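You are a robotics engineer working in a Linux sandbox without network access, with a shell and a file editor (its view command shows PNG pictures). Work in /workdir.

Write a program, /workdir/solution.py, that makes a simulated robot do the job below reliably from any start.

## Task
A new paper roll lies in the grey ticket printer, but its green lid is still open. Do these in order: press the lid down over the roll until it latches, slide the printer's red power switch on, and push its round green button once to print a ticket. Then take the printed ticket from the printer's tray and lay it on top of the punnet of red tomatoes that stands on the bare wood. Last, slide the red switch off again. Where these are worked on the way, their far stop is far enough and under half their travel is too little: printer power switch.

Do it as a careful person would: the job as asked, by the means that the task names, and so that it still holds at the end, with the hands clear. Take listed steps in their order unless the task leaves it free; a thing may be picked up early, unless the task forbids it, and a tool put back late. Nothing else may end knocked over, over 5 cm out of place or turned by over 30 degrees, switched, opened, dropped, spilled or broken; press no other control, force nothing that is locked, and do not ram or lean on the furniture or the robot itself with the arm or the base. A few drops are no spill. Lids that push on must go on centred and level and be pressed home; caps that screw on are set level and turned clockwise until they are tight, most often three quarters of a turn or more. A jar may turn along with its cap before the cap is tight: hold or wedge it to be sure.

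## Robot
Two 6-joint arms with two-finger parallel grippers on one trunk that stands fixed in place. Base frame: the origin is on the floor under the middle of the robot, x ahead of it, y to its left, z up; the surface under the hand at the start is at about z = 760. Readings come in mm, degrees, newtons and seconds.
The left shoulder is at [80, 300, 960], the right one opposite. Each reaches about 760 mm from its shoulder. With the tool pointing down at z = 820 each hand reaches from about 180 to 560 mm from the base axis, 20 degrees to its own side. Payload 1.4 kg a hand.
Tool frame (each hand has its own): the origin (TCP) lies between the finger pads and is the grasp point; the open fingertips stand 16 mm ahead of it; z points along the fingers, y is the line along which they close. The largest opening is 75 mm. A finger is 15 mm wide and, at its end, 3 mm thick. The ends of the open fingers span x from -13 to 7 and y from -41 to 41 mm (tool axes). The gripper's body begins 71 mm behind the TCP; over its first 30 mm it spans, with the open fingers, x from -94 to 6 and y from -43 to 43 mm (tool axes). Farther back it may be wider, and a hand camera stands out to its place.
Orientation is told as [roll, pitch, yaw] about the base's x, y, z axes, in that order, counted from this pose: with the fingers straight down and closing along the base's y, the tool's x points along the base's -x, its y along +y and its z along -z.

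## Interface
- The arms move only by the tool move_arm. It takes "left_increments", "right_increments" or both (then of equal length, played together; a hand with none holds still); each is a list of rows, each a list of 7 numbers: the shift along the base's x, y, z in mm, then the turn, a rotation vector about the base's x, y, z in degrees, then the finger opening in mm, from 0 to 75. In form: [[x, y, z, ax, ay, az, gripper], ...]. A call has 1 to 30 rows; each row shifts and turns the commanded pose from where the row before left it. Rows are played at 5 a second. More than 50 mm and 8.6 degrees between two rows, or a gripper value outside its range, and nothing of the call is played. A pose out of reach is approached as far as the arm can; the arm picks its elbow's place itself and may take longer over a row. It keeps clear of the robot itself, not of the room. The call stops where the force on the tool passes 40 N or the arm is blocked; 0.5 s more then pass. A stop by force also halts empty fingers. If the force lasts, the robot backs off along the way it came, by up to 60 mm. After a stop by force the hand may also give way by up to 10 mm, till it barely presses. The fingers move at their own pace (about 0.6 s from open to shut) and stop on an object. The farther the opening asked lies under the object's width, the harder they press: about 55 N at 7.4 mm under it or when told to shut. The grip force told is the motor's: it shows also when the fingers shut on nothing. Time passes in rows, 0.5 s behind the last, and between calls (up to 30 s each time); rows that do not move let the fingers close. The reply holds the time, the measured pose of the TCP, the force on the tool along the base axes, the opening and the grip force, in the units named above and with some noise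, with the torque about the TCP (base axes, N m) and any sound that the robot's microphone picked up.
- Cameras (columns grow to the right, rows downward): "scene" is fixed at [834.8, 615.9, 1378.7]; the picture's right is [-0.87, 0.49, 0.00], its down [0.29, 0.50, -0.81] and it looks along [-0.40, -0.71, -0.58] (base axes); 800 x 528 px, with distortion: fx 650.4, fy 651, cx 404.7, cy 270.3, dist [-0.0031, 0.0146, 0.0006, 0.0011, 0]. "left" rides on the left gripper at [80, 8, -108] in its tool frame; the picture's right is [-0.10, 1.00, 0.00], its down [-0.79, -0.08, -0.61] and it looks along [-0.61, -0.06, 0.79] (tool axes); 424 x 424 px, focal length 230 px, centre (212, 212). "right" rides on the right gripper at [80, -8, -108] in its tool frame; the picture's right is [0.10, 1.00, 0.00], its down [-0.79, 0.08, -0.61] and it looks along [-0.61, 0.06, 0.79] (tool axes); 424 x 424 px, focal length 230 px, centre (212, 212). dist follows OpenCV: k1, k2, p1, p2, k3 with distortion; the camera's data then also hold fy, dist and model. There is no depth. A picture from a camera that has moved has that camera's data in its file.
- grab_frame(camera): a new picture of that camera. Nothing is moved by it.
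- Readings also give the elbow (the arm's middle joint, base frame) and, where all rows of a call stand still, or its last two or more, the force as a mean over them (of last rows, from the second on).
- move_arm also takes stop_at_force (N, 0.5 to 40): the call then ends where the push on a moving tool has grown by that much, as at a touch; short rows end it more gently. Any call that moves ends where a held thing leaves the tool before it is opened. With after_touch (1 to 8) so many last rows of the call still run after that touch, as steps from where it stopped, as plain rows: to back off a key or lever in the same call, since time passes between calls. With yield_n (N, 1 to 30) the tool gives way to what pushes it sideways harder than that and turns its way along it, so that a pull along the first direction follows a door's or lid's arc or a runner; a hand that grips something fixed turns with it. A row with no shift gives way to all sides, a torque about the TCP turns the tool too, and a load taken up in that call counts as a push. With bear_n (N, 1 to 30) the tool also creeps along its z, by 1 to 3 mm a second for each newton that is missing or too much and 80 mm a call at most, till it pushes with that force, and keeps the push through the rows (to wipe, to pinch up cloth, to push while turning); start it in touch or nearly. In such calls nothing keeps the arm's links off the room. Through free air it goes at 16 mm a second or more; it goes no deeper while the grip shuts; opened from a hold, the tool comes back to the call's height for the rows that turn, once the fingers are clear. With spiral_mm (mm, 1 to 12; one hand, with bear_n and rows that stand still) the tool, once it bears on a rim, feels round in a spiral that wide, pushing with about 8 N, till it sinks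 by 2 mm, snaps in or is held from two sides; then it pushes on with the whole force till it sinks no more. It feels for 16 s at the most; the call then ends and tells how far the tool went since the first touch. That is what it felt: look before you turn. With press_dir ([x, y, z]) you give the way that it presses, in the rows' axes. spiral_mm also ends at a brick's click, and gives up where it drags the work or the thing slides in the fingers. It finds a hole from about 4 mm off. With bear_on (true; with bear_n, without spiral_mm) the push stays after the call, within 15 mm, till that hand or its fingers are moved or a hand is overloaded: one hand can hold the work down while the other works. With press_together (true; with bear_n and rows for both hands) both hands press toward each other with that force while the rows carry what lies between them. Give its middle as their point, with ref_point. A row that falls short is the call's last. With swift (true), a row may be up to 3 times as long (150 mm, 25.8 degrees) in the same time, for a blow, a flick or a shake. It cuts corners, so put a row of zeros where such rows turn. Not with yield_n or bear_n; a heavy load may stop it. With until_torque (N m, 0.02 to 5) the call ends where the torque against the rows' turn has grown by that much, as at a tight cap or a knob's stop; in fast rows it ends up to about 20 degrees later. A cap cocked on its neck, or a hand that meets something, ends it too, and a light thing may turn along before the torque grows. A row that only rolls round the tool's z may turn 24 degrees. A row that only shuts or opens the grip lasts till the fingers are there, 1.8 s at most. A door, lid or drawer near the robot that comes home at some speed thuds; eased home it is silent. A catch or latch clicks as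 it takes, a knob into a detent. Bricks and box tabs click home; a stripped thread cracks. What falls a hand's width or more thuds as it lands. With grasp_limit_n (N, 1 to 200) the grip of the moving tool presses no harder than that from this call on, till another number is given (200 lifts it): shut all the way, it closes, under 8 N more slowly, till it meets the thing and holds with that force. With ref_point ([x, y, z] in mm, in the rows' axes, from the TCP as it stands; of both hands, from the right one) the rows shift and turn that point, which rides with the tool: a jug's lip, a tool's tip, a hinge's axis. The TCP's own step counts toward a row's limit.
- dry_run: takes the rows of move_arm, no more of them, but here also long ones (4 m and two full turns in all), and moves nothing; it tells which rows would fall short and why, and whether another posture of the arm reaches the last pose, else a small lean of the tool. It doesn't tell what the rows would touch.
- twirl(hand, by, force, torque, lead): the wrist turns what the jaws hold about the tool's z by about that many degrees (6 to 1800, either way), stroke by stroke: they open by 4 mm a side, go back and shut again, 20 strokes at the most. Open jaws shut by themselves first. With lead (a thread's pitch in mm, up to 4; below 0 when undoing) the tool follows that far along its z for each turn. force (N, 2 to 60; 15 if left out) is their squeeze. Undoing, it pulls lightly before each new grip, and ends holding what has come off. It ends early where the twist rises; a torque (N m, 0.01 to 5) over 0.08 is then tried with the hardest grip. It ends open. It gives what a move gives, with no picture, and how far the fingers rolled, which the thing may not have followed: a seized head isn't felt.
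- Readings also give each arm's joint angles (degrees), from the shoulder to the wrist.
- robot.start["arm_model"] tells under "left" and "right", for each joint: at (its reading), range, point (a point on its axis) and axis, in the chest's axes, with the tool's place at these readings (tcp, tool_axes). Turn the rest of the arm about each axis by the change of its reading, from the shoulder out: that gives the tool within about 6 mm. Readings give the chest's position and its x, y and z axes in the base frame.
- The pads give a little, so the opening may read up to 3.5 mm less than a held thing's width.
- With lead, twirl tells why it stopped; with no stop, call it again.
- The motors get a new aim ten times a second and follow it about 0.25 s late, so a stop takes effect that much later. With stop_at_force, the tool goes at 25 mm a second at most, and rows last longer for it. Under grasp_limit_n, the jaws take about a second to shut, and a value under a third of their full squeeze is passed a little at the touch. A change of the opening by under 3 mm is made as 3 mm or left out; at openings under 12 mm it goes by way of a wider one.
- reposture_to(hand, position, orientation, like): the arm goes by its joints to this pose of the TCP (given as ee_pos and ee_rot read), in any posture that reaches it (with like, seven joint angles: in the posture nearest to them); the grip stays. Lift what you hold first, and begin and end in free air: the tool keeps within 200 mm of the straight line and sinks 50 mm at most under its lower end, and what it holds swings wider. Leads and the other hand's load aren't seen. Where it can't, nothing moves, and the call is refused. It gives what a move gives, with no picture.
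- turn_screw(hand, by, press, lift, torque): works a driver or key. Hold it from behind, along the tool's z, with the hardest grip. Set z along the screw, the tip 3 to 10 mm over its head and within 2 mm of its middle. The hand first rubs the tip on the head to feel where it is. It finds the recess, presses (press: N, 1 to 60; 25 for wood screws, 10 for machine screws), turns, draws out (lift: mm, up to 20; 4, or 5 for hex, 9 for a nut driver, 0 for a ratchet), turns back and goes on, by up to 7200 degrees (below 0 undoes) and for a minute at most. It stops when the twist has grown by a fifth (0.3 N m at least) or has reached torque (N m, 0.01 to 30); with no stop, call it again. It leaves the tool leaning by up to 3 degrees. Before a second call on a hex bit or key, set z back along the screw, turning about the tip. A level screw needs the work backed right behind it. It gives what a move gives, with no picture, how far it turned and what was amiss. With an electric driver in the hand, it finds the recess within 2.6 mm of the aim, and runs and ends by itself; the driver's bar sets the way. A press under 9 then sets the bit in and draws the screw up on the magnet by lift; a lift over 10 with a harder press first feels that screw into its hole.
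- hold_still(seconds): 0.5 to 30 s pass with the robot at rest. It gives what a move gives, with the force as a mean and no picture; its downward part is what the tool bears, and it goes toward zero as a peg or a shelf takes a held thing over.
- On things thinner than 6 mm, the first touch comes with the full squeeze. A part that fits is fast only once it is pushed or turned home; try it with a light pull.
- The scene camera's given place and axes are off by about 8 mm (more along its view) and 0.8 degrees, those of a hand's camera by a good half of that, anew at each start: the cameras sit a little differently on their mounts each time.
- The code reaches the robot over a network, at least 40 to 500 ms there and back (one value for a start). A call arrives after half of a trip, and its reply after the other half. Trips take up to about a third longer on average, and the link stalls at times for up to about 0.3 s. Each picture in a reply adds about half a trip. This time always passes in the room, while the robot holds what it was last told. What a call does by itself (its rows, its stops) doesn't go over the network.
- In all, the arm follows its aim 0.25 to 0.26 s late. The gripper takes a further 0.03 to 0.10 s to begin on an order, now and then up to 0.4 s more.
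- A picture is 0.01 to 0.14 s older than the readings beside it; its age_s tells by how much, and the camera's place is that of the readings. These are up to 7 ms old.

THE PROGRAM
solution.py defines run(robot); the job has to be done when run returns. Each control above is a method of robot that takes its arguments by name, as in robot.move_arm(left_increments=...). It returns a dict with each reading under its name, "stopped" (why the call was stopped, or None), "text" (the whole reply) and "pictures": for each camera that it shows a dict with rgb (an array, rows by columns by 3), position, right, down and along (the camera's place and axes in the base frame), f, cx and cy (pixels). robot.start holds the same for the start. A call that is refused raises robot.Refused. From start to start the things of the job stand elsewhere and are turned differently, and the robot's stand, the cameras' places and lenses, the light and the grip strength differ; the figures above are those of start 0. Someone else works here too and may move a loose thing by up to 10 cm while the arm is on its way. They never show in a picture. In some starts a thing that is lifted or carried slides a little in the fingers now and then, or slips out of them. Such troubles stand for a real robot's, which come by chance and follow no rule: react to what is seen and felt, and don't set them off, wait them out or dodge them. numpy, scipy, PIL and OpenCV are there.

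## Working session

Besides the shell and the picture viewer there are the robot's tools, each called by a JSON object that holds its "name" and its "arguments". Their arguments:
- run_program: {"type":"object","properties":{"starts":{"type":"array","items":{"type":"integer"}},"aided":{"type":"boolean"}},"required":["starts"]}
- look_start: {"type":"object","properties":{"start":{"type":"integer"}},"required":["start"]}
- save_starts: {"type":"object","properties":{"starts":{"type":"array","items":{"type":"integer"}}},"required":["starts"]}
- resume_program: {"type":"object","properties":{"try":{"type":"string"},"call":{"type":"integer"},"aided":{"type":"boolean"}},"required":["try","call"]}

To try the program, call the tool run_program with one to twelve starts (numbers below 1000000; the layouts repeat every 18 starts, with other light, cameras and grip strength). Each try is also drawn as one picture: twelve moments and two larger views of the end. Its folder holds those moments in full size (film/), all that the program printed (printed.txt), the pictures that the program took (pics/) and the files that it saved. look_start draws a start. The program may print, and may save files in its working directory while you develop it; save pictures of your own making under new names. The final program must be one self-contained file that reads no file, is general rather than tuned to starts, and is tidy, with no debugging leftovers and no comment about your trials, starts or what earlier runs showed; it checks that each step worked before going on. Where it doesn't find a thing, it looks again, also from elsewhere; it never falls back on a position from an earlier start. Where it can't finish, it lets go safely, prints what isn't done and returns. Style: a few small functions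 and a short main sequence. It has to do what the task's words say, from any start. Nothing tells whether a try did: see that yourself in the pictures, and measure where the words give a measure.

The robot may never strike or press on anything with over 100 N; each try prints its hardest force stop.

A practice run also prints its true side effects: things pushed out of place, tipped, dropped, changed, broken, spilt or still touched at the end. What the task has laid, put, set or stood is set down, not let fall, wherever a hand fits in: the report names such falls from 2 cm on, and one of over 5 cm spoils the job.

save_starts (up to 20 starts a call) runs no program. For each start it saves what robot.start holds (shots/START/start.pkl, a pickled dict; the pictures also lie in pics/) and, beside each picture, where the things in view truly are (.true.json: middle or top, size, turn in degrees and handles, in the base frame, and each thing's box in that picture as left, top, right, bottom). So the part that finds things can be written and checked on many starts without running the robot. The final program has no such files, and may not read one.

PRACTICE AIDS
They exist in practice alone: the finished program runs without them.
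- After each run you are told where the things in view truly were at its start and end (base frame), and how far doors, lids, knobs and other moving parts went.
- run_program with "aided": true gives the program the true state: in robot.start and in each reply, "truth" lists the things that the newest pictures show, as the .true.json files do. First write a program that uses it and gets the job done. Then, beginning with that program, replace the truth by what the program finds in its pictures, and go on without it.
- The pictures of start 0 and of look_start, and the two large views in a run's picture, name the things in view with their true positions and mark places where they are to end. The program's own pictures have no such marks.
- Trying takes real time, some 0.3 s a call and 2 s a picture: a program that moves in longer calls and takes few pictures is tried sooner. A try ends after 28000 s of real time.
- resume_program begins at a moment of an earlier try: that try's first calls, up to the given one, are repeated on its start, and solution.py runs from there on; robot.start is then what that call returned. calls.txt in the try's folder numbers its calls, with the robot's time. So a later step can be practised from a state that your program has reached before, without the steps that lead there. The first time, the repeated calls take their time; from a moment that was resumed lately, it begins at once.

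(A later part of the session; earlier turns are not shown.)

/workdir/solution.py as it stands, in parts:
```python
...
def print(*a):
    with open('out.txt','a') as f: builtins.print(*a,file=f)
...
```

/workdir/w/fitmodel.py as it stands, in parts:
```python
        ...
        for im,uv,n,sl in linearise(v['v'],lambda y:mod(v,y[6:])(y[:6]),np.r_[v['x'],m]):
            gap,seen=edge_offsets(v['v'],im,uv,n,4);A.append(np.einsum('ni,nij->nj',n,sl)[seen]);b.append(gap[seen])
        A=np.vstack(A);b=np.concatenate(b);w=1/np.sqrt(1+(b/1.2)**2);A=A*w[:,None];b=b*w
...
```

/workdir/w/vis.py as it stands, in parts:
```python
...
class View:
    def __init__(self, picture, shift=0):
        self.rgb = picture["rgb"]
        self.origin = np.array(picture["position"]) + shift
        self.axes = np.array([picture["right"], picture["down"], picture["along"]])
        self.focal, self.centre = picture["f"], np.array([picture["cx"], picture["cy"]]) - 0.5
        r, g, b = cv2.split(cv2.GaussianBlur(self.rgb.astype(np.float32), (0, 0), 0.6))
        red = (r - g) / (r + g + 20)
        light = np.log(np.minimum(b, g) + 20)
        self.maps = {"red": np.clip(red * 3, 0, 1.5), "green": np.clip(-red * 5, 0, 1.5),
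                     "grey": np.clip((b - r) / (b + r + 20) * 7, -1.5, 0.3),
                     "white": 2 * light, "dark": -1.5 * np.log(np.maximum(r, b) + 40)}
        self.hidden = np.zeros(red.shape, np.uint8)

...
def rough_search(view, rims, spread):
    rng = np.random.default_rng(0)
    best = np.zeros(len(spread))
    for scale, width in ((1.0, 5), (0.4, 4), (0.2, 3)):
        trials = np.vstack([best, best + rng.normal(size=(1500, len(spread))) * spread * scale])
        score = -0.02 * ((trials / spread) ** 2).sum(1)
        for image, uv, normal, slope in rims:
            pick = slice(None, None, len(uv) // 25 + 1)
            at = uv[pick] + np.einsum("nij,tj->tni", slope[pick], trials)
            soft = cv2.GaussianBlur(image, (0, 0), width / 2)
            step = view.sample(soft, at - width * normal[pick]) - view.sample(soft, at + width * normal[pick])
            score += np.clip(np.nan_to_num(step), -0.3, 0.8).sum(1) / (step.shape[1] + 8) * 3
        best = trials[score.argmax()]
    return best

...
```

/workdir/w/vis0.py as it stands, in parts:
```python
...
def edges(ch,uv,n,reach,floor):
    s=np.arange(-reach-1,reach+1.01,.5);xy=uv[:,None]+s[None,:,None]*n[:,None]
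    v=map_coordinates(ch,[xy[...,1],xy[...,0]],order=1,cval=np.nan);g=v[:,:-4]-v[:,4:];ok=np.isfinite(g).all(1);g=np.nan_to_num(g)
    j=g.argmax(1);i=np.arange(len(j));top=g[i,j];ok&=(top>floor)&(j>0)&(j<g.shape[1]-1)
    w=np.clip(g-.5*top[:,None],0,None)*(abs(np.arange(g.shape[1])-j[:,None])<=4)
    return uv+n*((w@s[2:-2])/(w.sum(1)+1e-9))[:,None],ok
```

View /workdir/w/z.png

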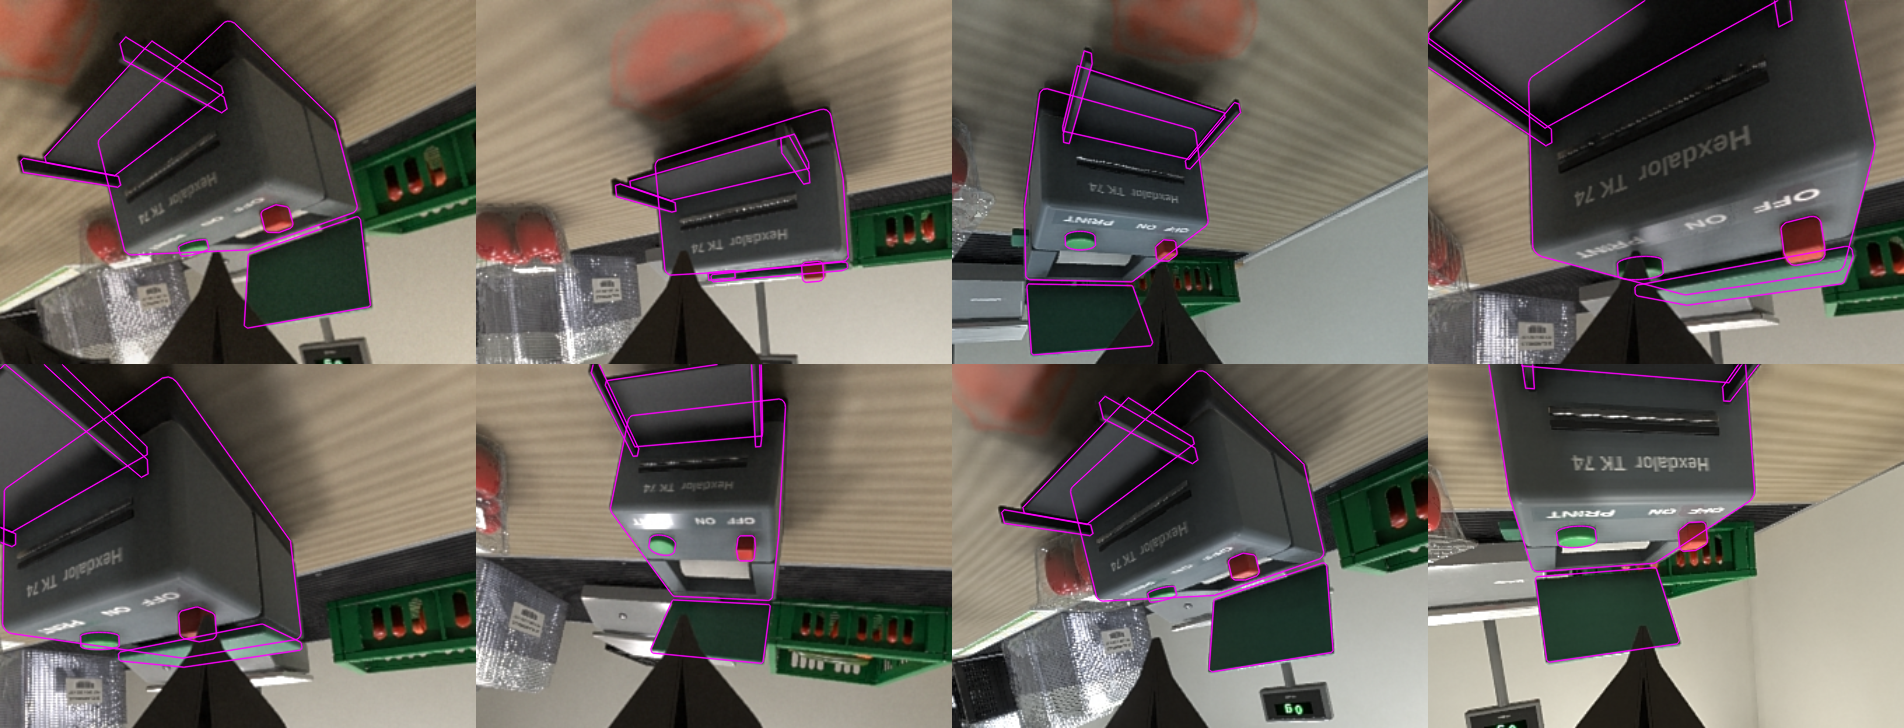

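```bash
cd /workdir; cat > w/a_geom.py <<'E'
"""Close the ticket printer, print one ticket, lay it on the tomato punnet and switch off.

Lengths are in mm, angles in degrees unless told otherwise, forces in newtons.
"""
import cv2
import numpy as np
from scipy.ndimage import map_coordinates
from scipy.spatial.transform import Rotation

BENCH = 760.0
UP = np.array([0.0, 0.0, 1.0])
DOWN = np.diag([-1.0, 1.0, -1.0])
TIP = np.array([1.0, 0.0, 16.0])  # the fingertips in the tool frame

JOINTS = [0, 1, 3, 4, 5, 6]  # the entries of the joint readings that move
STIFFNESS = np.array([80.0, 80.0, 80.0, 10.0, 10.0, 10.0])  # N m per radian
STICTION = np.radians([0.22, 0.62, 0.55, 0.55, 0.3, 0.33])  # lag at which a joint starts to move

# The printer's own frame lies on the bench under its middle: x from tray to hinge, z up.
HINGE = np.array([114.0, 0.0, 97.0])
SWITCH = np.array([-23.0, 43.0, 99.0])  # when off; it slides along -y
SWITCH_TRAVEL = 24.0
BUTTON = np.array([-21.0, -32.0, 99.0])  # middle of its top
TRAY = np.array([-99.0, 0.0, 35.5])  # middle of a ticket that lies in the tray
TICKET = (62.0, 74.0)
PUNNET_HEIGHT = 66.0


class Failed(Exception):
    """A step could not be done."""


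# ---------------------------------------------------------------- geometry

def turn(x, y, z):
    return Rotation.from_rotvec([x, y, z], degrees=True).as_matrix()


def turn_between(start, end):
    return Rotation.from_matrix(end @ start.T).as_rotvec(degrees=True)


def attitude(heading, tilt, roll=0.0):
    """Tool axes with the fingers swung `tilt` up from straight down, toward `heading`."""
    return turn(0, 0, heading) @ turn(0, -tilt, 0) @ DOWN @ turn(0, 0, roll)


def bearing(vector):
    return np.degrees(np.arctan2(vector[1], vector[0]))


class Frame:
    """The place and the axes of a thing."""

    def __init__(self, origin, axes):
        self.origin, self.axes = np.array(origin, float), axes

    def at(self, points):
        return np.asarray(points, float) @ self.axes.T + self.origin

    def local(self, points):
        return (points - self.origin) @ self.axes

    def moved(self, step):
        """This frame shifted by step[:3] and turned by step[3:6] in its own axes."""
        return Frame(self.at(step[:3]), self.axes @ turn(*step[3:6]))


def ball(count):
    i = np.arange(count) + 0.5
    z = 1 - 2 * i / count
    return np.c_[np.sqrt(1 - z * z)[:, None] * np.c_[np.cos(2.4 * i), np.sin(2.4 * i)], z]


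BALL = ball(120)


def block(xs, ys, zs, rounding=0.0):
    low, high = np.sort(np.array([xs, ys, zs], float)).T
    return np.where(BALL > 0, high - rounding, low + rounding) + BALL * rounding


def disc(radius, zs):
    a = np.linspace(0, 2 * np.pi, 32, endpoint=False)
    return np.vstack([np.c_[radius * np.cos(a), radius * np.sin(a), np.full(32, z)] for z in zs])


def finger_shapes(opening, sections=3):
    """The two fingers in the tool frame, from their tips back over so many cross sections."""
    cuts = [((-4.5, 6), 2.5, 16), ((-15, 7), 2.9, 7), ((-28, 5), 9.3, -12), ((-60, 10), 32, -60)]
    finger = np.array([[x, opening / 2 + y, z] for xs, thick, z in cuts[:sections]
                       for x in xs for y in (0.1, thick)])
    return [finger, finger * [1, -1, 1]]


def printer_shapes(frame, lid, slid):
    """The printer as coloured convex parts: switch, button, lid, then the grey ones."""
    parts = [("red", block((-9, 9), (-7, 7), (-7, 7), 2.5) + SWITCH - [0, slid, 0]),
             ("green", disc(11.5, (-7, 0)) + BUTTON),
             ("green", block((-95, 0.5), (-63, 63), (-3.4, 3.4), 2.8) @ turn(0, lid, 0).T + HINGE),
             ("grey", block((-65.5, 113), (-64.5, 64.5), (0, 92), 6)),
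             ("grey", block((-115, -66), (-50, 50), (31, 35))),
             ("grey", block((-130.5, -66), (46.5, 50), (37, 44))),
             ("grey", block((-130.5, -66), (-46.5, -50), (37, 44)))]
    return [(colour, frame.at(points)) for colour, points in parts]


def ticket_shape(frame):
    return [("white", frame.at([[x * TICKET[0] / 2, y * TICKET[1] / 2, 0]
                                for x in (-1, 1) for y in (-1, 1)]))]


E
cat > w/b_vis.py <<'E'
# ---------------------------------------------------------------- pictures

class View:
    """A picture with its camera, and maps that are high where a colour is."""

    def __init__(self, picture, shift=0.0):
        self.camera = Frame(np.array(picture["position"]) + shift,
                            np.array([picture["right"], picture["down"], picture["along"]]).T)
        self.focal, self.centre = picture["f"], np.array([picture["cx"], picture["cy"]]) - 0.5
        r, g, b = cv2.split(cv2.GaussianBlur(picture["rgb"].astype(np.float32), (0, 0), 0.6))
        red = (r - g) / (r + g + 20)
        self.maps = {"red": np.clip(3 * red, 0, 1.5),
                     "green": np.clip(-5 * red, 0, 1.5),
                     "grey": np.clip(7 * (b - r) / (b + r + 20), -1.5, 0.3),
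                     "white": 2 * np.log(np.minimum(b, g) + 20),
                     "dark": -1.5 * np.log(np.maximum(r, b) + 40)}
        self.hidden = np.zeros(red.shape, np.uint8)

    def project(self, points):
        local = self.camera.local(points)
        return self.centre + self.focal * local[..., :2] / np.maximum(local[..., 2:], 1)

    def at_height(self, pixels, z):
        """Where the rays through these pixels meet a level plane."""
        flat = (np.asarray(pixels) - self.centre) / self.focal
        rays = np.concatenate([flat, np.ones_like(flat[..., :1])], -1) @ self.camera.axes.T
        return self.camera.origin + rays * (z - self.camera.origin[2]) / np.minimum(rays[..., 2:], -1e-3)

    def cover(self, mask, points):
        pixels = np.clip(self.project(points), -3000, 3000).round().astype(np.int32)
        cv2.fillConvexPoly(mask, cv2.convexHull(pixels), 1)


def sample(image, pixels, outside=np.nan):
    return map_coordinates(image, [pixels[..., 1], pixels[..., 0]], order=1, cval=outside, output=float)


def outline(view, points):
    """Marks along a convex part's outline: a function that places them, and their normals."""
    pixels = view.project(points)
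    a = cv2.convexHull(pixels.astype(np.float32), returnPoints=False)[:, 0]
    b = np.roll(a, -1)
    sides = pixels[b] - pixels[a]
    length = np.linalg.norm(sides, axis=1) + 1e-9
    run = np.r_[0, np.cumsum(length)]
    count = int(np.clip(run[-1] / 4, 12, 120))
    along = (np.arange(count) + 0.5) * run[-1] / count
    k = np.searchsorted(run, along) - 1
    t = ((along - run[k]) / length[k])[:, None]
    normals = (sides[k] / length[k, None])[:, ::-1] * [1, -1]
    return lambda p: view.project(p[a[k]] * (1 - t) + p[b[k]] * t), normals


def visible_rims(view, model, x):
    """For each part of model(x): its colour map, visible marks, normals and the marks' slopes in x."""
    shapes = model(x)
    nudged = [model(x + 0.1 * unit) for unit in np.eye(len(x))]
    rims = []
    for i, (colour, points) in enumerate(shapes):
        place, normals = outline(view, points)
        marks = place(points)
        slopes = np.stack([(place(other[i][1]) - marks) / 0.1 for other in nudged], -1)
        hidden = view.hidden.copy()
        for j, (other, its_points) in enumerate(shapes):
            if (j != i and other == colour) if colour == "grey" else j < i:
                view.cover(hidden, its_points)
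        free = sample(hidden, marks + 3 * normals, 1) + sample(view.hidden, marks - 3 * normals, 1) == 0
        rims.append((view.maps[colour], marks[free], normals[free], slopes[free]))
    return rims


def edge_gaps(image, marks, normals, reach):
    """How far out along each normal the colour ends, and whether it does."""
    steps = np.arange(-reach - 1.5, reach + 1.6, 0.5)
    profile = sample(image, marks[:, None] + steps[:, None] * normals[:, None])
    drop = np.nan_to_num(profile[:, :-6] - profile[:, 6:])
    best, top = drop.argmax(1)[:, None], drop.max(1)
    weight = np.clip(drop - top[:, None] / 2, 0, None) * (abs(np.arange(drop.shape[1]) - best) <= 4)
    return weight @ steps[3:-3] / (weight.sum(1) + 1e-9), top > 0.3


def rough_search(rims, spread):
    """The step, out of many random ones, that puts most colour inside the outlines."""
    random = np.random.default_rng(0)
    best = np.zeros(len(spread))
    for scale, width in ((1.0, 5), (0.4, 4), (0.2, 3)):
        steps = np.vstack([best, best + random.normal(size=(1500, len(spread))) * spread * scale])
        score = -0.02 * ((steps / spread) ** 2).sum(1)
        for image, marks, normals, slopes in rims:
            some = slice(None, None, len(marks) // 25 + 1)
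            at = marks[some] + np.einsum("nij,tj->tni", slopes[some], steps)
            soft = cv2.GaussianBlur(image, (0, 0), width / 2)
            contrast = sample(soft, at - width * normals[some]) - sample(soft, at + width * normals[some])
            score += 3 * np.clip(np.nan_to_num(contrast), -0.3, 0.8).sum(1) / (contrast.shape[1] + 8)
        best = steps[score.argmax()]
    return best


def fit(view, model, guess, spread):
    """Adjust the numbers of a model till its outlines lie on the picture's colour edges.

    Returns the numbers and, for each part, the share of its outline that was found.
    """
    guess, spread = np.array(guess, float), np.array(spread, float)
    x = guess + rough_search(visible_rims(view, model, guess), spread)
    for reach in (7, 5, 3, 3):
        found = []
        for image, marks, normals, slopes in visible_rims(view, model, x):
            gaps, seen = edge_gaps(image, marks, normals, reach)
            found.append((np.einsum("ni,nij->nj", normals, slopes)[seen], gaps[seen], len(marks)))
        rows, gaps = np.vstack([f[0] for f in found]), np.concatenate([f[1] for f in found])
        step = np.zeros(len(x))
        for _ in range(8):
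            weighted = rows.T / (1 + ((gaps - rows @ step) / (reach / 4)) ** 2)
            step = np.linalg.solve(weighted @ rows + np.diag(spread ** -2),
                                   weighted @ gaps + (guess - x) / spread ** 2)
        x = x + step
    return x, np.array([np.sum(abs(g - r @ step) < 1.5) / max(n, 10) for r, g, n in found])


def spots(view, colour, level, z, sizes):
    """The places, at height z, of the patches of a colour whose width lies within `sizes`."""
    _, _, stats, middles = cv2.connectedComponentsWithStats((view.maps[colour] > level).astype(np.uint8))
    places = view.at_height(middles[1:], z)
    widths = np.sqrt(stats[1:, 4]) * view.camera.local(places)[:, 2] / view.focal
    return places[(stats[1:, 4] > 12) & (widths > sizes[0]) & (widths < sizes[1])]


E
cat > w/c_arm.py <<'E'
# ---------------------------------------------------------------- arms

class Arm:
    """One soft arm. Poses are Frames at the fingertips, with the tool's axes."""

    def __init__(self, robot, side):
        self.robot, self.side, self.name = robot, side, "left" if side > 0 else "right"
        model = robot.start["arm_model"][self.name]
        self.points = np.array(model["point"])[JOINTS] + robot.start["chest position"]
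        self.axes = np.array([model["axis"][j] / np.linalg.norm(model["axis"][j]) for j in JOINTS])
        self.zero, self.limits = np.radians(model["at"])[JOINTS], np.radians(model["range"])[JOINTS]
        tool = Frame(np.add(model["tcp"], robot.start["chest position"]), np.array(model["tool_axes"]).T)
        self.tool = Frame(tool.at(TIP), Rotation.from_matrix(tool.axes).as_matrix())
        self.read(robot.start)
        self.aim = self.home = self.pose
        self.opening = self.width
        self.camera_shift = None

    def read(self, reply):
        axes = Rotation.from_euler("xyz", reply[self.name + "_ee_rot"], degrees=True).as_matrix() @ DOWN
        self.pose = Frame(reply[self.name + "_ee_pos"] + axes @ TIP, axes)
        self.joints = np.radians(reply[self.name + "_joint angles"])[JOINTS]
        self.width = reply[self.name + "_gripper_width"]

    def forward(self, joints):
        """The pose at these joint angles, and its Jacobian in metres and radians."""
        link, axes, points = Frame(np.zeros(3), np.eye(3)), [], []
        for axis, point, angle in zip(self.axes, self.points, joints - self.zero):
            axes.append(link.axes @ axis)
            points.append(link.at(point))
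            turned = link.axes @ Rotation.from_rotvec(axis * angle).as_matrix()
            link = Frame(points[-1] - turned @ point, turned)
        pose = Frame(link.at(self.tool.origin), link.axes @ self.tool.axes)
        return pose, np.hstack([np.cross(axes, pose.origin - points) / 1000, axes]).T

    def inverse(self, pose):
        joints = self.joints.copy()
        for _ in range(40):
            now, jacobian = self.forward(joints)
            error = np.r_[(pose.origin - now.origin) / 1000, np.radians(turn_between(now.axes, pose.axes))]
            if np.abs(error).max() < 1e-5:
                break
            step = np.linalg.solve(jacobian.T @ jacobian + 1e-4 * np.eye(6), jacobian.T @ error)
            joints = np.clip(joints + step * min(1, 0.4 / np.abs(step).max()), *self.limits.T)
        return joints

    def margin(self, pose):
        """How many degrees the tightest joint has to spare at a pose; below 0 if out of reach."""
        joints = self.inverse(pose)
        reached = self.forward(joints)[0]
        spare = np.degrees(np.minimum(joints - self.limits[:, 0], self.limits[:, 1] - joints))
        spare[2] = min(spare[2], np.degrees(joints[2]) - 20)  # a nearly straight elbow
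        miss = np.linalg.norm(reached.origin - pose.origin)
        return spare.min() - miss - np.linalg.norm(turn_between(reached.axes, pose.axes))

    def move(self, *poses, opening=None, step=35.0, wait=0):
        """Aim along straight lines through the poses. Tells whether a click was heard."""
        self.opening = self.opening if opening is None else opening
        rows, aim = [], self.aim
        for pose in poses or [aim]:
            shift = pose.at(-TIP) - aim.at(-TIP)
            twist = turn_between(aim.axes, pose.axes)
            count = int(max(np.linalg.norm(shift) / step, np.linalg.norm(twist) / min(step / 2, 8))) + 1
            rows += [[*(shift / count), *(twist / count), self.opening]] * count
            aim = pose
        rows = np.array(rows + [[0] * 6 + [self.opening]] * wait).tolist()
        click = False
        for first in range(0, len(rows), 30):
            reply = self.robot.move_arm(**{self.name + "_increments": rows[first:first + 30]})
            self.read(reply)
            click |= any("click" in line for line in reply["text"].splitlines() if line.startswith("heard"))
            if reply["stopped"]:
                self.aim = self.pose
                raise Failed(f"the {self.name} arm was stopped: {reply['stopped']}")
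        self.aim = aim
        return click

    def settle(self, pose, within=1.5, tries=4, step=12.0):
        """Bring the fingertips to a pose, leading each joint by what its friction holds back."""
        wanted = self.inverse(pose)
        for attempt in range(tries):
            now = self.inverse(self.pose)
            error = wanted - now
            lag = (self.inverse(self.aim) - now) * np.sign(error) if attempt else 0
            lead = np.clip(lag, STICTION, 3 * STICTION) * np.clip(error / np.radians(0.1), -1, 1)
            self.move(self.forward(wanted + lead)[0], step=step)
            if np.linalg.norm(self.pose.origin - pose.origin) < within:
                break

    def press(self, pose, force, step=8.0):
        """Aim so far past a pose that the fingertips push there with this force."""
        joints = self.inverse(pose)
        torques = self.forward(joints)[1][:3].T @ force
        return self.move(self.forward(joints + torques / STIFFNESS)[0], step=step, wait=1)

    def look(self):
        """A picture from the hand's camera, with the fingers marked as hiding what lies behind."""
        picture = self.robot.grab_frame(camera=self.name)["pictures"][self.name]
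        if self.camera_shift is None:
            return View(picture)
        view = View(picture, self.pose.axes @ self.camera_shift)
        for points in finger_shapes(self.width, 4) + [block((-90, 8), (-46, 46), (-150, -58))]:
            view.cover(view.hidden, self.pose.at(points - TIP))
        return view

    def align_camera(self):
        """Find out from the open fingers in the picture how the camera sits on its mount."""
        for lift in (0, 30, 60, 90):
            self.move(Frame(self.home.origin + [0, 0, 60 + lift], attitude(0, 10 + lift / 3)), opening=75)
            fingers = finger_shapes(self.width)
            shift, found = fit(self.look(), lambda x: [("dark", self.pose.at(f - TIP + x)) for f in fingers],
                               [0, 0, 0], [6, 5, 6])
            if found.min() > 0.5:
                self.camera_shift = -shift
                return
        raise Failed(f"the {self.name} camera does not show the fingers")

    def comfortable(self, poses_for, choices, spare=15):
        """The first choice whose poses all lie well within reach, else the least tight one."""
        margins = []
        for choice in choices:
            margins.append(min(self.margin(pose) for pose in poses_for(choice)))
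            if margins[-1] >= spare:
                return choice
        if max(margins) < 1:
            raise Failed(f"out of the {self.name} arm's reach")
        return choices[int(np.argmax(margins))]

    def park(self):
        """Rise, then draw back to above where the arm began."""
        high = max(self.pose.origin[2], BENCH + 210)
        self.move(Frame([*self.pose.origin[:2], high], self.pose.axes),
                  Frame([*self.home.origin[:2], high], attitude(0, 25)))


def overviews(robot, arms):
    """Pictures of the bench: from the scene camera, then from the raised hands."""
    yield View(robot.grab_frame(camera="scene")["pictures"]["scene"])
    for ahead, inward, tilt in ((0, 60, 20), (80, 160, 30)):
        for arm in arms:
            place = [arm.home.origin[0] + ahead, arm.home.origin[1] - arm.side * inward, BENCH + 300]
            arm.move(Frame(place, attitude(-15 * arm.side, tilt + 10)))
            yield arm.look()
            arm.park()
        yield View(robot.grab_frame(camera="scene")["pictures"]["scene"])


E
cat > w/d_printer.py <<'E'
# ---------------------------------------------------------------- the printer

class Printer:
    """What is known of the printer: its frame, the lid's angle and how far the switch is slid."""

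    def __init__(self, frame, lid, slid):
        self.frame, self.lid, self.slid = frame, lid, slid

    def refit(self, view, shift=8.0, lid=3.0, slid=1.0):
        """Fit the printer to a picture, within these spreads. Tells how well it was seen, 0 to 1."""
        x, found = fit(view, lambda x: printer_shapes(self.frame.moved(x), *x[6:]),
                       [0] * 6 + [self.lid, self.slid], [shift] * 3 + [1.5, 1.5, 2.5, lid, slid])
        self.found = found
        return Printer(self.frame.moved(x), *x[6:]), np.mean([*found[:3], found[3:].mean()])

    def pose(self, point, heading, tilt, roll=0.0):
        return Frame(self.frame.at(point), self.frame.axes @ attitude(heading, tilt, roll))


def spot_printer(view):
    """The printer in a picture, from a red and a green spot that lie as switch and button do."""
    best, best_score = None, 0.45
    for red in spots(view, "red", 0.8, BENCH + SWITCH[2], (10, 30)):
        for green in spots(view, "green", 0.7, BENCH + BUTTON[2] - 3, (10, 32)):
            slid = SWITCH[1] - BUTTON[1] - np.linalg.norm((red - green)[:2])
            if -15 < slid < SWITCH_TRAVEL + 10:
                axes = turn(0, 0, bearing(red - green) - bearing(SWITCH - BUTTON))
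                for lid in (60, 90, 10):
                    guess = Printer(Frame(green - axes @ (BUTTON - 3 * UP), axes), lid, max(slid, 0))
                    printer, score = guess.refit(view, shift=4, lid=12, slid=3)
                    if score > best_score:
                        best, best_score = printer, score
    return best


def find_printer(robot, arms):
    for view in overviews(robot, arms):
        printer = spot_printer(view)
        if printer:
            level = turn(0, 0, bearing(printer.frame.axes[:, 0]))
            printer.frame = Frame(printer.frame.at(BUTTON) - level @ BUTTON, level)
            return printer
    raise Failed("the printer was not found")


def inspect(arm, printer, point, **spreads):
    """Hold the fingertips at a point over the printer and measure the printer anew."""
    for back in (0, 25, 60):
        spot = np.add(point, [-back, 0, back])
        tilt = arm.comfortable(lambda t: [printer.pose(spot, -12 * arm.side, t)], (38, 44, 50, 56))
        arm.move(printer.pose(spot, -12 * arm.side, tilt))
        view = arm.look()
        seen, score = printer.refit(view, **spreads)
        if score < 0.5 and back:
            seen, score = (spot_printer(view) or seen).refit(view, **spreads)
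        note(arm, 'inspect', seen.frame.origin, turn_between(np.eye(3), seen.frame.axes), seen.lid, seen.slid, score, printer.found)
        if score >= 0.5:
            printer.frame, printer.lid, printer.slid = seen.frame, seen.lid, seen.slid
            return view
    raise Failed("the printer was lost from view")


def close_lid(arm, printer):
    """Fold the lid down with the shut fingers and press till it latches."""
    def on_lid(angle, heading, extra, off=8.0):
        point = HINGE + turn(0, angle, 0) @ [-80, 10 * arm.side, off]
        return printer.pose(point, heading * arm.side, 36 + extra + angle / 6)

    inspect(arm, printer, [-30, 0, 210], shift=12, lid=10, slid=3)
    for forces in ((6, 9, 12), (9, 13, 17), (12, 16, 20)):
        if printer.lid < 5:
            return
        angles = np.linspace(printer.lid, 11, 7)
        heading, extra = arm.comfortable(
            lambda c: [on_lid(angles[0], *c, off=35), on_lid(angles[0], *c), on_lid(0, *c)],
            [(h, e) for e in range(0, 30, 4) for h in (-22, -32)])
        over = on_lid(angles[0], heading, extra, off=30)
        over.origin[2] = max(over.origin[2], printer.frame.at(HINGE + turn(0, printer.lid, 0) @ [-97, 0, 0])[2] + 25)
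        arm.move(Frame([*arm.pose.origin[:2], max(over.origin[2], arm.pose.origin[2])], over.axes), over)
        arm.move(*[on_lid(angle, heading, extra) for angle in angles], step=10)
        for force in forces:
            if arm.press(on_lid(2, heading, extra, off=6), -force * UP):
                break
        note(arm, 'lid', heading, extra, force, printer.frame.local(arm.pose.origin))
        arm.move(on_lid(0, heading, extra, off=50), step=20)
        printer.lid = 4
        inspect(arm, printer, [-30, 0, 175], lid=8)
    if printer.lid >= 5:
        raise Failed("the lid did not latch")


def slide_switch(arm, printer, on):
    """Push the switch sideways to its stop with the shut fingers."""
    goal, way = (SWITCH_TRAVEL, -1) if on else (0, 1)

    def beside(slid, gap, lift, choice):
        return printer.pose(SWITCH + [2, -slid - way * gap, lift], choice[0] * arm.side, choice[1])

    for force in (2.5, 3.5, 4.5, None):
        inspect(arm, printer, [-35, 25, 150], slid=12)
        if abs(printer.slid - goal) < 3:
            return
        if force is None:
            raise Failed("the power switch did not slide")
        choice = arm.comfortable(lambda c: [beside(s, 18, z, c) for s in (0, SWITCH_TRAVEL) for z in (0, 25)],
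                                 [(h, t) for t in (36, 42, 48, 54) for h in (0, -12)])
        arm.settle(beside(printer.slid, 19, 20, choice), within=3, step=25)
        arm.settle(beside(printer.slid, 19, -1, choice), within=2)
        note(arm, 'beside', choice, printer.frame.local(arm.pose.origin))
        arm.move(beside(goal, 11, -3, choice), step=6)
        click = arm.press(beside(goal, 11, -3, choice), printer.frame.axes @ [0, way * force, -0.5])
        note(arm, 'slid', click, printer.frame.local(arm.pose.origin))
        arm.move(beside(goal, 22, 0, choice), beside(goal, 22, 40, choice), step=12)
        printer.slid = (printer.slid + 3 * goal) / 4


def push_button(arm, printer):
    """One push on the print button: the force only rises till the click."""
    def over(lift, choice):
        return printer.pose(BUTTON + [3, 0, 3 + lift], choice[0] * arm.side, choice[1])

    inspect(arm, printer, [-35, -15, 150])
    choice = arm.comfortable(lambda c: [over(0, c), over(25, c)],
                             [(h, t) for t in (30, 36, 42, 48, 54) for h in (-15, -30)])
    arm.settle(over(20, choice), within=3, step=25)
    arm.settle(over(6, choice))
    for force in (5.5, 8, 11):
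        if arm.press(over(-1, choice), -force * UP):
            break
    note(arm, 'button', choice, force, printer.frame.local(arm.pose.origin))
    arm.move(over(45, choice), step=20)


E
cat > w/dev.py <<'E'
import pickle
def note(arm, *a):
    def f(x):
        if isinstance(x,np.ndarray): return str(np.round(x,1).tolist())
        if isinstance(x,(float,np.floating)): return f'{x:.2f}'
        return str(x)
    with open('out.txt','a') as o: print(arm.name[0] if arm else '-',*map(f,a),file=o)
E
cat > w/main1.py <<'E'
def run(robot):
    arms=[Arm(robot,1),Arm(robot,-1)]
    for a in arms: a.align_camera();note(a,'cam',a.camera_shift)
    printer=find_printer(robot,arms);note(None,'scene',printer.frame.origin,bearing(printer.frame.axes[:,0]),printer.lid,printer.slid)
    arm=arms[0] if printer.frame.origin[1]>0 else arms[1]
    arm.park();arm.move(opening=0)
    close_lid(arm,printer)
    slide_switch(arm,printer,True)
    push_button(arm,printer)
    inspect(arm,printer,[-80,0,150])
    slide_switch(arm,printer,False)
    arm.park()
    st=dict(start={k:v for k,v in robot.start.items() if k!='pictures'},p=(printer.frame.origin,printer.frame.axes),arms=[(a.aim.origin,a.aim.axes,a.opening,a.camera_shift) for a in arms])
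    pickle.dump(st,open('state.pkl','wb'))
E
cat w/a_geom.py w/b_vis.py w/c_arm.py w/d_printer.py w/dev.py w/main1.py > solution.py
cat > w/t5.py <<'E'
import sys,pickle,json,time;sys.path.insert(0,'.')
from solution import *
for i in range(18):
    d=pickle.load(open(f'shots/{i}/start.pkl','rb'));T={t['name']:t for t in json.load(open(f'shots/{i}/pics/000_scene.true.json'))['things']}
    t=time.time();v=View(d['pictures']['scene']);p=spot_printer(v)
    if p: print(i,(p.frame.at(BUTTON)-T['print button']['centre']-3*UP).round(),round(bearing(p.frame.axes[:,0]),1),round(p.lid),round(p.slid,1),p.refit(v)[1].round(2),round(time.time()-t,1))
    else: print(i,None)
E
python3 w/t5.py
```

```text
0 [-3. -9.  1.] -0.9 61 -0.4 0.94 0.5
1 [  9.   4. -10.] 0.6 61 -0.6 0.9 0.5
2 [  2.  11. -14.] -0.5 63 0.6 0.93 0.6
3 [ 2.  2. -7.] -0.0 61 0.5 0.95 0.9
4 [ -0. -15.   6.] 0.2 61 -0.7 0.89 0.7
5 [ 4.  1. -2.] -0.2 61 -0.1 0.92 0.4
6 [  2.   8. -11.] -0.3 61 0.5 0.81 0.5
7 [ 6. -9.  0.] 1.1 62 -0.5 0.9 0.4
8 [ -1. -10.  -5.] 0.6 61 -0.5 0.91 0.5
9 [ -3.  -6. -12.] 0.7 60 0.0 0.85 0.5
10 [ 16.  -6. -12.] -0.6 61 0.0 0.89 0.5
11 [-7. 23.  1.] 0.1 61 0.1 0.83 0.4
12 [ 3.  9. -5.] -0.5 61 0.1 0.9 0.4
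13 [ -1.  -5. -16.] -0.7 63 0.2 0.92 0.4
14 [-1. -6. -6.] -0.9 61 0.2 0.8 0.4
15 [  4.   4. -15.] -0.8 63 -0.1 0.93 0.7
16 [-10.   2. -10.] -1.7 59 1.1 0.88 0.6
17 [  8.  -5. -10.] -0.7 61 0.2 0.88 0.4
```

```bash
cd /workdir; ls; ls w runs; cat w/a_geom.py w/b_vis.py
```

```text
pics
runs
shots
solution.py
start0
w
runs:
002_start12
003_start12
004_start12
005_start12
006_start12
006_start2
006_start3
007_start12

w:
a_geom.py
b_vis.py
c_arm.py
d_printer.py
dev.py
fitfing.py
fitmodel.py
kin.py
lib0.py
m0.png
m1.png
m2.png
main1.py
o.sh
sheet.py
t1.py
t2.py
t3.py
t4.py
t5.py
vis.py
vis0.py
z.png
z2.png
"""Close the ticket printer, print one ticket, lay it on the tomato punnet and switch off.

Lengths are in mm, angles in degrees unless told otherwise, forces in newtons.
"""
import cv2
import numpy as np
from scipy.ndimage import map_coordinates
from scipy.spatial.transform import Rotation

BENCH = 760.0
UP = np.array([0.0, 0.0, 1.0])
DOWN = np.diag([-1.0, 1.0, -1.0])
TIP = np.array([1.0, 0.0, 16.0])  # the fingertips in the tool frame

JOINTS = [0, 1, 3, 4, 5, 6]  # the entries of the joint readings that move
STIFFNESS = np.array([80.0, 80.0, 80.0, 10.0, 10.0, 10.0])  # N m per radian
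STICTION = np.radians([0.22, 0.62, 0.55, 0.55, 0.3, 0.33])  # lag at which a joint starts to move

# The printer's own frame lies on the bench under its middle: x from tray to hinge, z up.
HINGE = np.array([114.0, 0.0, 97.0])
SWITCH = np.array([-23.0, 43.0, 99.0])  # when off; it slides along -y
SWITCH_TRAVEL = 24.0
BUTTON = np.array([-21.0, -32.0, 99.0])  # middle of its top
TRAY = np.array([-99.0, 0.0, 35.5])  # middle of a ticket that lies in the tray
TICKET = (62.0, 74.0)
PUNNET_HEIGHT = 66.0


class Failed(Exception):
    """A step could not be done."""


# ---------------------------------------------------------------- geometry

def turn(x, y, z):
    return Rotation.from_rotvec([x, y, z], degrees=True).as_matrix()


def turn_between(start, end):
    return Rotation.from_matrix(end @ start.T).as_rotvec(degrees=True)


def attitude(heading, tilt, roll=0.0):
    """Tool axes with the fingers swung `tilt` up from straight down, toward `heading`."""
    return turn(0, 0, heading) @ turn(0, -tilt, 0) @ DOWN @ turn(0, 0, roll)


def bearing(vector):
    return np.degrees(np.arctan2(vector[1], vector[0]))


class Frame:
    """The place and the axes of a thing."""

    def __init__(self, origin, axes):
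        self.origin, self.axes = np.array(origin, float), axes

    def at(self, points):
        return np.asarray(points, float) @ self.axes.T + self.origin

    def local(self, points):
        return (points - self.origin) @ self.axes

    def moved(self, step):
        """This frame shifted by step[:3] and turned by step[3:6] in its own axes."""
        return Frame(self.at(step[:3]), self.axes @ turn(*step[3:6]))


def ball(count):
    i = np.arange(count) + 0.5
    z = 1 - 2 * i / count
    return np.c_[np.sqrt(1 - z * z)[:, None] * np.c_[np.cos(2.4 * i), np.sin(2.4 * i)], z]


BALL = ball(120)


def block(xs, ys, zs, rounding=0.0):
    low, high = np.sort(np.array([xs, ys, zs], float)).T
    return np.where(BALL > 0, high - rounding, low + rounding) + BALL * rounding


def disc(radius, zs):
    a = np.linspace(0, 2 * np.pi, 32, endpoint=False)
    return np.vstack([np.c_[radius * np.cos(a), radius * np.sin(a), np.full(32, z)] for z in zs])


def finger_shapes(opening, sections=3):
    """The two fingers in the tool frame, from their tips back over so many cross sections."""
    cuts = [((-4.5, 6), 2.5, 16), ((-15, 7), 2.9, 7), ((-28, 5), 9.3, -12), ((-60, 10), 32, -60)]
    finger = np.array([[x, opening / 2 + y, z] for xs, thick, z in cuts[:sections]
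                       for x in xs for y in (0.1, thick)])
    return [finger, finger * [1, -1, 1]]


def printer_shapes(frame, lid, slid):
    """The printer as coloured convex parts: switch, button, lid, then the grey ones."""
    parts = [("red", block((-9, 9), (-7, 7), (-7, 7), 2.5) + SWITCH - [0, slid, 0]),
             ("green", disc(11.5, (-7, 0)) + BUTTON),
             ("green", block((-95, 0.5), (-63, 63), (-3.4, 3.4), 2.8) @ turn(0, lid, 0).T + HINGE),
             ("grey", block((-65.5, 113), (-64.5, 64.5), (0, 92), 6)),
             ("grey", block((-115, -66), (-50, 50), (31, 35))),
             ("grey", block((-130.5, -66), (46.5, 50), (37, 44))),
             ("grey", block((-130.5, -66), (-46.5, -50), (37, 44)))]
    return [(colour, frame.at(points)) for colour, points in parts]


def ticket_shape(frame):
    return [("white", frame.at([[x * TICKET[0] / 2, y * TICKET[1] / 2, 0]
                                for x in (-1, 1) for y in (-1, 1)]))]


# ---------------------------------------------------------------- pictures

class View:
    """A picture with its camera, and maps that are high where a colour is."""

    def __init__(self, picture, shift=0.0):
        self.camera = Frame(np.array(picture["position"]) + shift,
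                            np.array([picture["right"], picture["down"], picture["along"]]).T)
        self.focal, self.centre = picture["f"], np.array([picture["cx"], picture["cy"]]) - 0.5
        r, g, b = cv2.split(cv2.GaussianBlur(picture["rgb"].astype(np.float32), (0, 0), 0.6))
        red = (r - g) / (r + g + 20)
        self.maps = {"red": np.clip(3 * red, 0, 1.5),
                     "green": np.clip(-5 * red, 0, 1.5),
                     "grey": np.clip(7 * (b - r) / (b + r + 20), -1.5, 0.3),
                     "white": 2 * np.log(np.minimum(b, g) + 20),
                     "dark": -1.5 * np.log(np.maximum(r, b) + 40)}
        self.hidden = np.zeros(red.shape, np.uint8)

    def project(self, points):
        local = self.camera.local(points)
        return self.centre + self.focal * local[..., :2] / np.maximum(local[..., 2:], 1)

    def at_height(self, pixels, z):
        """Where the rays through these pixels meet a level plane."""
        flat = (np.asarray(pixels) - self.centre) / self.focal
        rays = np.concatenate([flat, np.ones_like(flat[..., :1])], -1) @ self.camera.axes.T
        return self.camera.origin + rays * (z - self.camera.origin[2]) / np.minimum(rays[..., 2:], -1e-3)

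    def cover(self, mask, points):
        pixels = np.clip(self.project(points), -3000, 3000).round().astype(np.int32)
        cv2.fillConvexPoly(mask, cv2.convexHull(pixels), 1)


def sample(image, pixels, outside=np.nan):
    return map_coordinates(image, [pixels[..., 1], pixels[..., 0]], order=1, cval=outside, output=float)


def outline(view, points):
    """Marks along a convex part's outline: a function that places them, and their normals."""
    pixels = view.project(points)
    a = cv2.convexHull(pixels.astype(np.float32), returnPoints=False)[:, 0]
    b = np.roll(a, -1)
    sides = pixels[b] - pixels[a]
    length = np.linalg.norm(sides, axis=1) + 1e-9
    run = np.r_[0, np.cumsum(length)]
    count = int(np.clip(run[-1] / 4, 12, 120))
    along = (np.arange(count) + 0.5) * run[-1] / count
    k = np.searchsorted(run, along) - 1
    t = ((along - run[k]) / length[k])[:, None]
    normals = (sides[k] / length[k, None])[:, ::-1] * [1, -1]
    return lambda p: view.project(p[a[k]] * (1 - t) + p[b[k]] * t), normals


def visible_rims(view, model, x):
    """For each part of model(x): its colour map, visible marks, normals and the marks' slopes in x."""
    shapes = model(x)
    nudged = [model(x + 0.1 * unit) for unit in np.eye(len(x))]
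    rims = []
    for i, (colour, points) in enumerate(shapes):
        place, normals = outline(view, points)
        marks = place(points)
        slopes = np.stack([(place(other[i][1]) - marks) / 0.1 for other in nudged], -1)
        hidden = view.hidden.copy()
        for j, (other, its_points) in enumerate(shapes):
            if (j != i and other == colour) if colour == "grey" else j < i:
                view.cover(hidden, its_points)
        free = sample(hidden, marks + 3 * normals, 1) + sample(view.hidden, marks - 3 * normals, 1) == 0
        rims.append((view.maps[colour], marks[free], normals[free], slopes[free]))
    return rims


def edge_gaps(image, marks, normals, reach):
    """How far out along each normal the colour ends, and whether it does."""
    steps = np.arange(-reach - 1.5, reach + 1.6, 0.5)
    profile = sample(image, marks[:, None] + steps[:, None] * normals[:, None])
    drop = np.nan_to_num(profile[:, :-6] - profile[:, 6:])
    best, top = drop.argmax(1)[:, None], drop.max(1)
    weight = np.clip(drop - top[:, None] / 2, 0, None) * (abs(np.arange(drop.shape[1]) - best) <= 4)
    return weight @ steps[3:-3] / (weight.sum(1) + 1e-9), top > 0.3


def rough_search(rims, spread):
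    """The step, out of many random ones, that puts most colour inside the outlines."""
    random = np.random.default_rng(0)
    best = np.zeros(len(spread))
    for scale, width in ((1.0, 5), (0.4, 4), (0.2, 3)):
        steps = np.vstack([best, best + random.normal(size=(1500, len(spread))) * spread * scale])
        score = -0.02 * ((steps / spread) ** 2).sum(1)
        for image, marks, normals, slopes in rims:
            some = slice(None, None, len(marks) // 25 + 1)
            at = marks[some] + np.einsum("nij,tj->tni", slopes[some], steps)
            soft = cv2.GaussianBlur(image, (0, 0), width / 2)
            contrast = sample(soft, at - width * normals[some]) - sample(soft, at + width * normals[some])
            score += 3 * np.clip(np.nan_to_num(contrast), -0.3, 0.8).sum(1) / (contrast.shape[1] + 8)
        best = steps[score.argmax()]
    return best


def fit(view, model, guess, spread):
    """Adjust the numbers of a model till its outlines lie on the picture's colour edges.

    Returns the numbers and, for each part, the share of its outline that was found.
    """
    guess, spread = np.array(guess, float), np.array(spread, float)
    x = guess + rough_search(visible_rims(view, model, guess), spread)
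    for reach in (7, 5, 3, 3):
        found = []
        for image, marks, normals, slopes in visible_rims(view, model, x):
            gaps, seen = edge_gaps(image, marks, normals, reach)
            found.append((np.einsum("ni,nij->nj", normals, slopes)[seen], gaps[seen], len(marks)))
        rows, gaps = np.vstack([f[0] for f in found]), np.concatenate([f[1] for f in found])
        step = np.zeros(len(x))
        for _ in range(8):
            weighted = rows.T / (1 + ((gaps - rows @ step) / (reach / 4)) ** 2)
            step = np.linalg.solve(weighted @ rows + np.diag(spread ** -2),
                                   weighted @ gaps + (guess - x) / spread ** 2)
        x = x + step
    return x, np.array([np.sum(abs(g - r @ step) < 1.5) / max(n, 10) for r, g, n in found])


def spots(view, colour, level, z, sizes):
    """The places, at height z, of the patches of a colour whose width lies within `sizes`."""
    _, _, stats, middles = cv2.connectedComponentsWithStats((view.maps[colour] > level).astype(np.uint8))
    places = view.at_height(middles[1:], z)
    widths = np.sqrt(stats[1:, 4]) * view.camera.local(places)[:, 2] / view.focal
    return places[(stats[1:, 4] > 12) & (widths > sizes[0]) & (widths < sizes[1])]
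```

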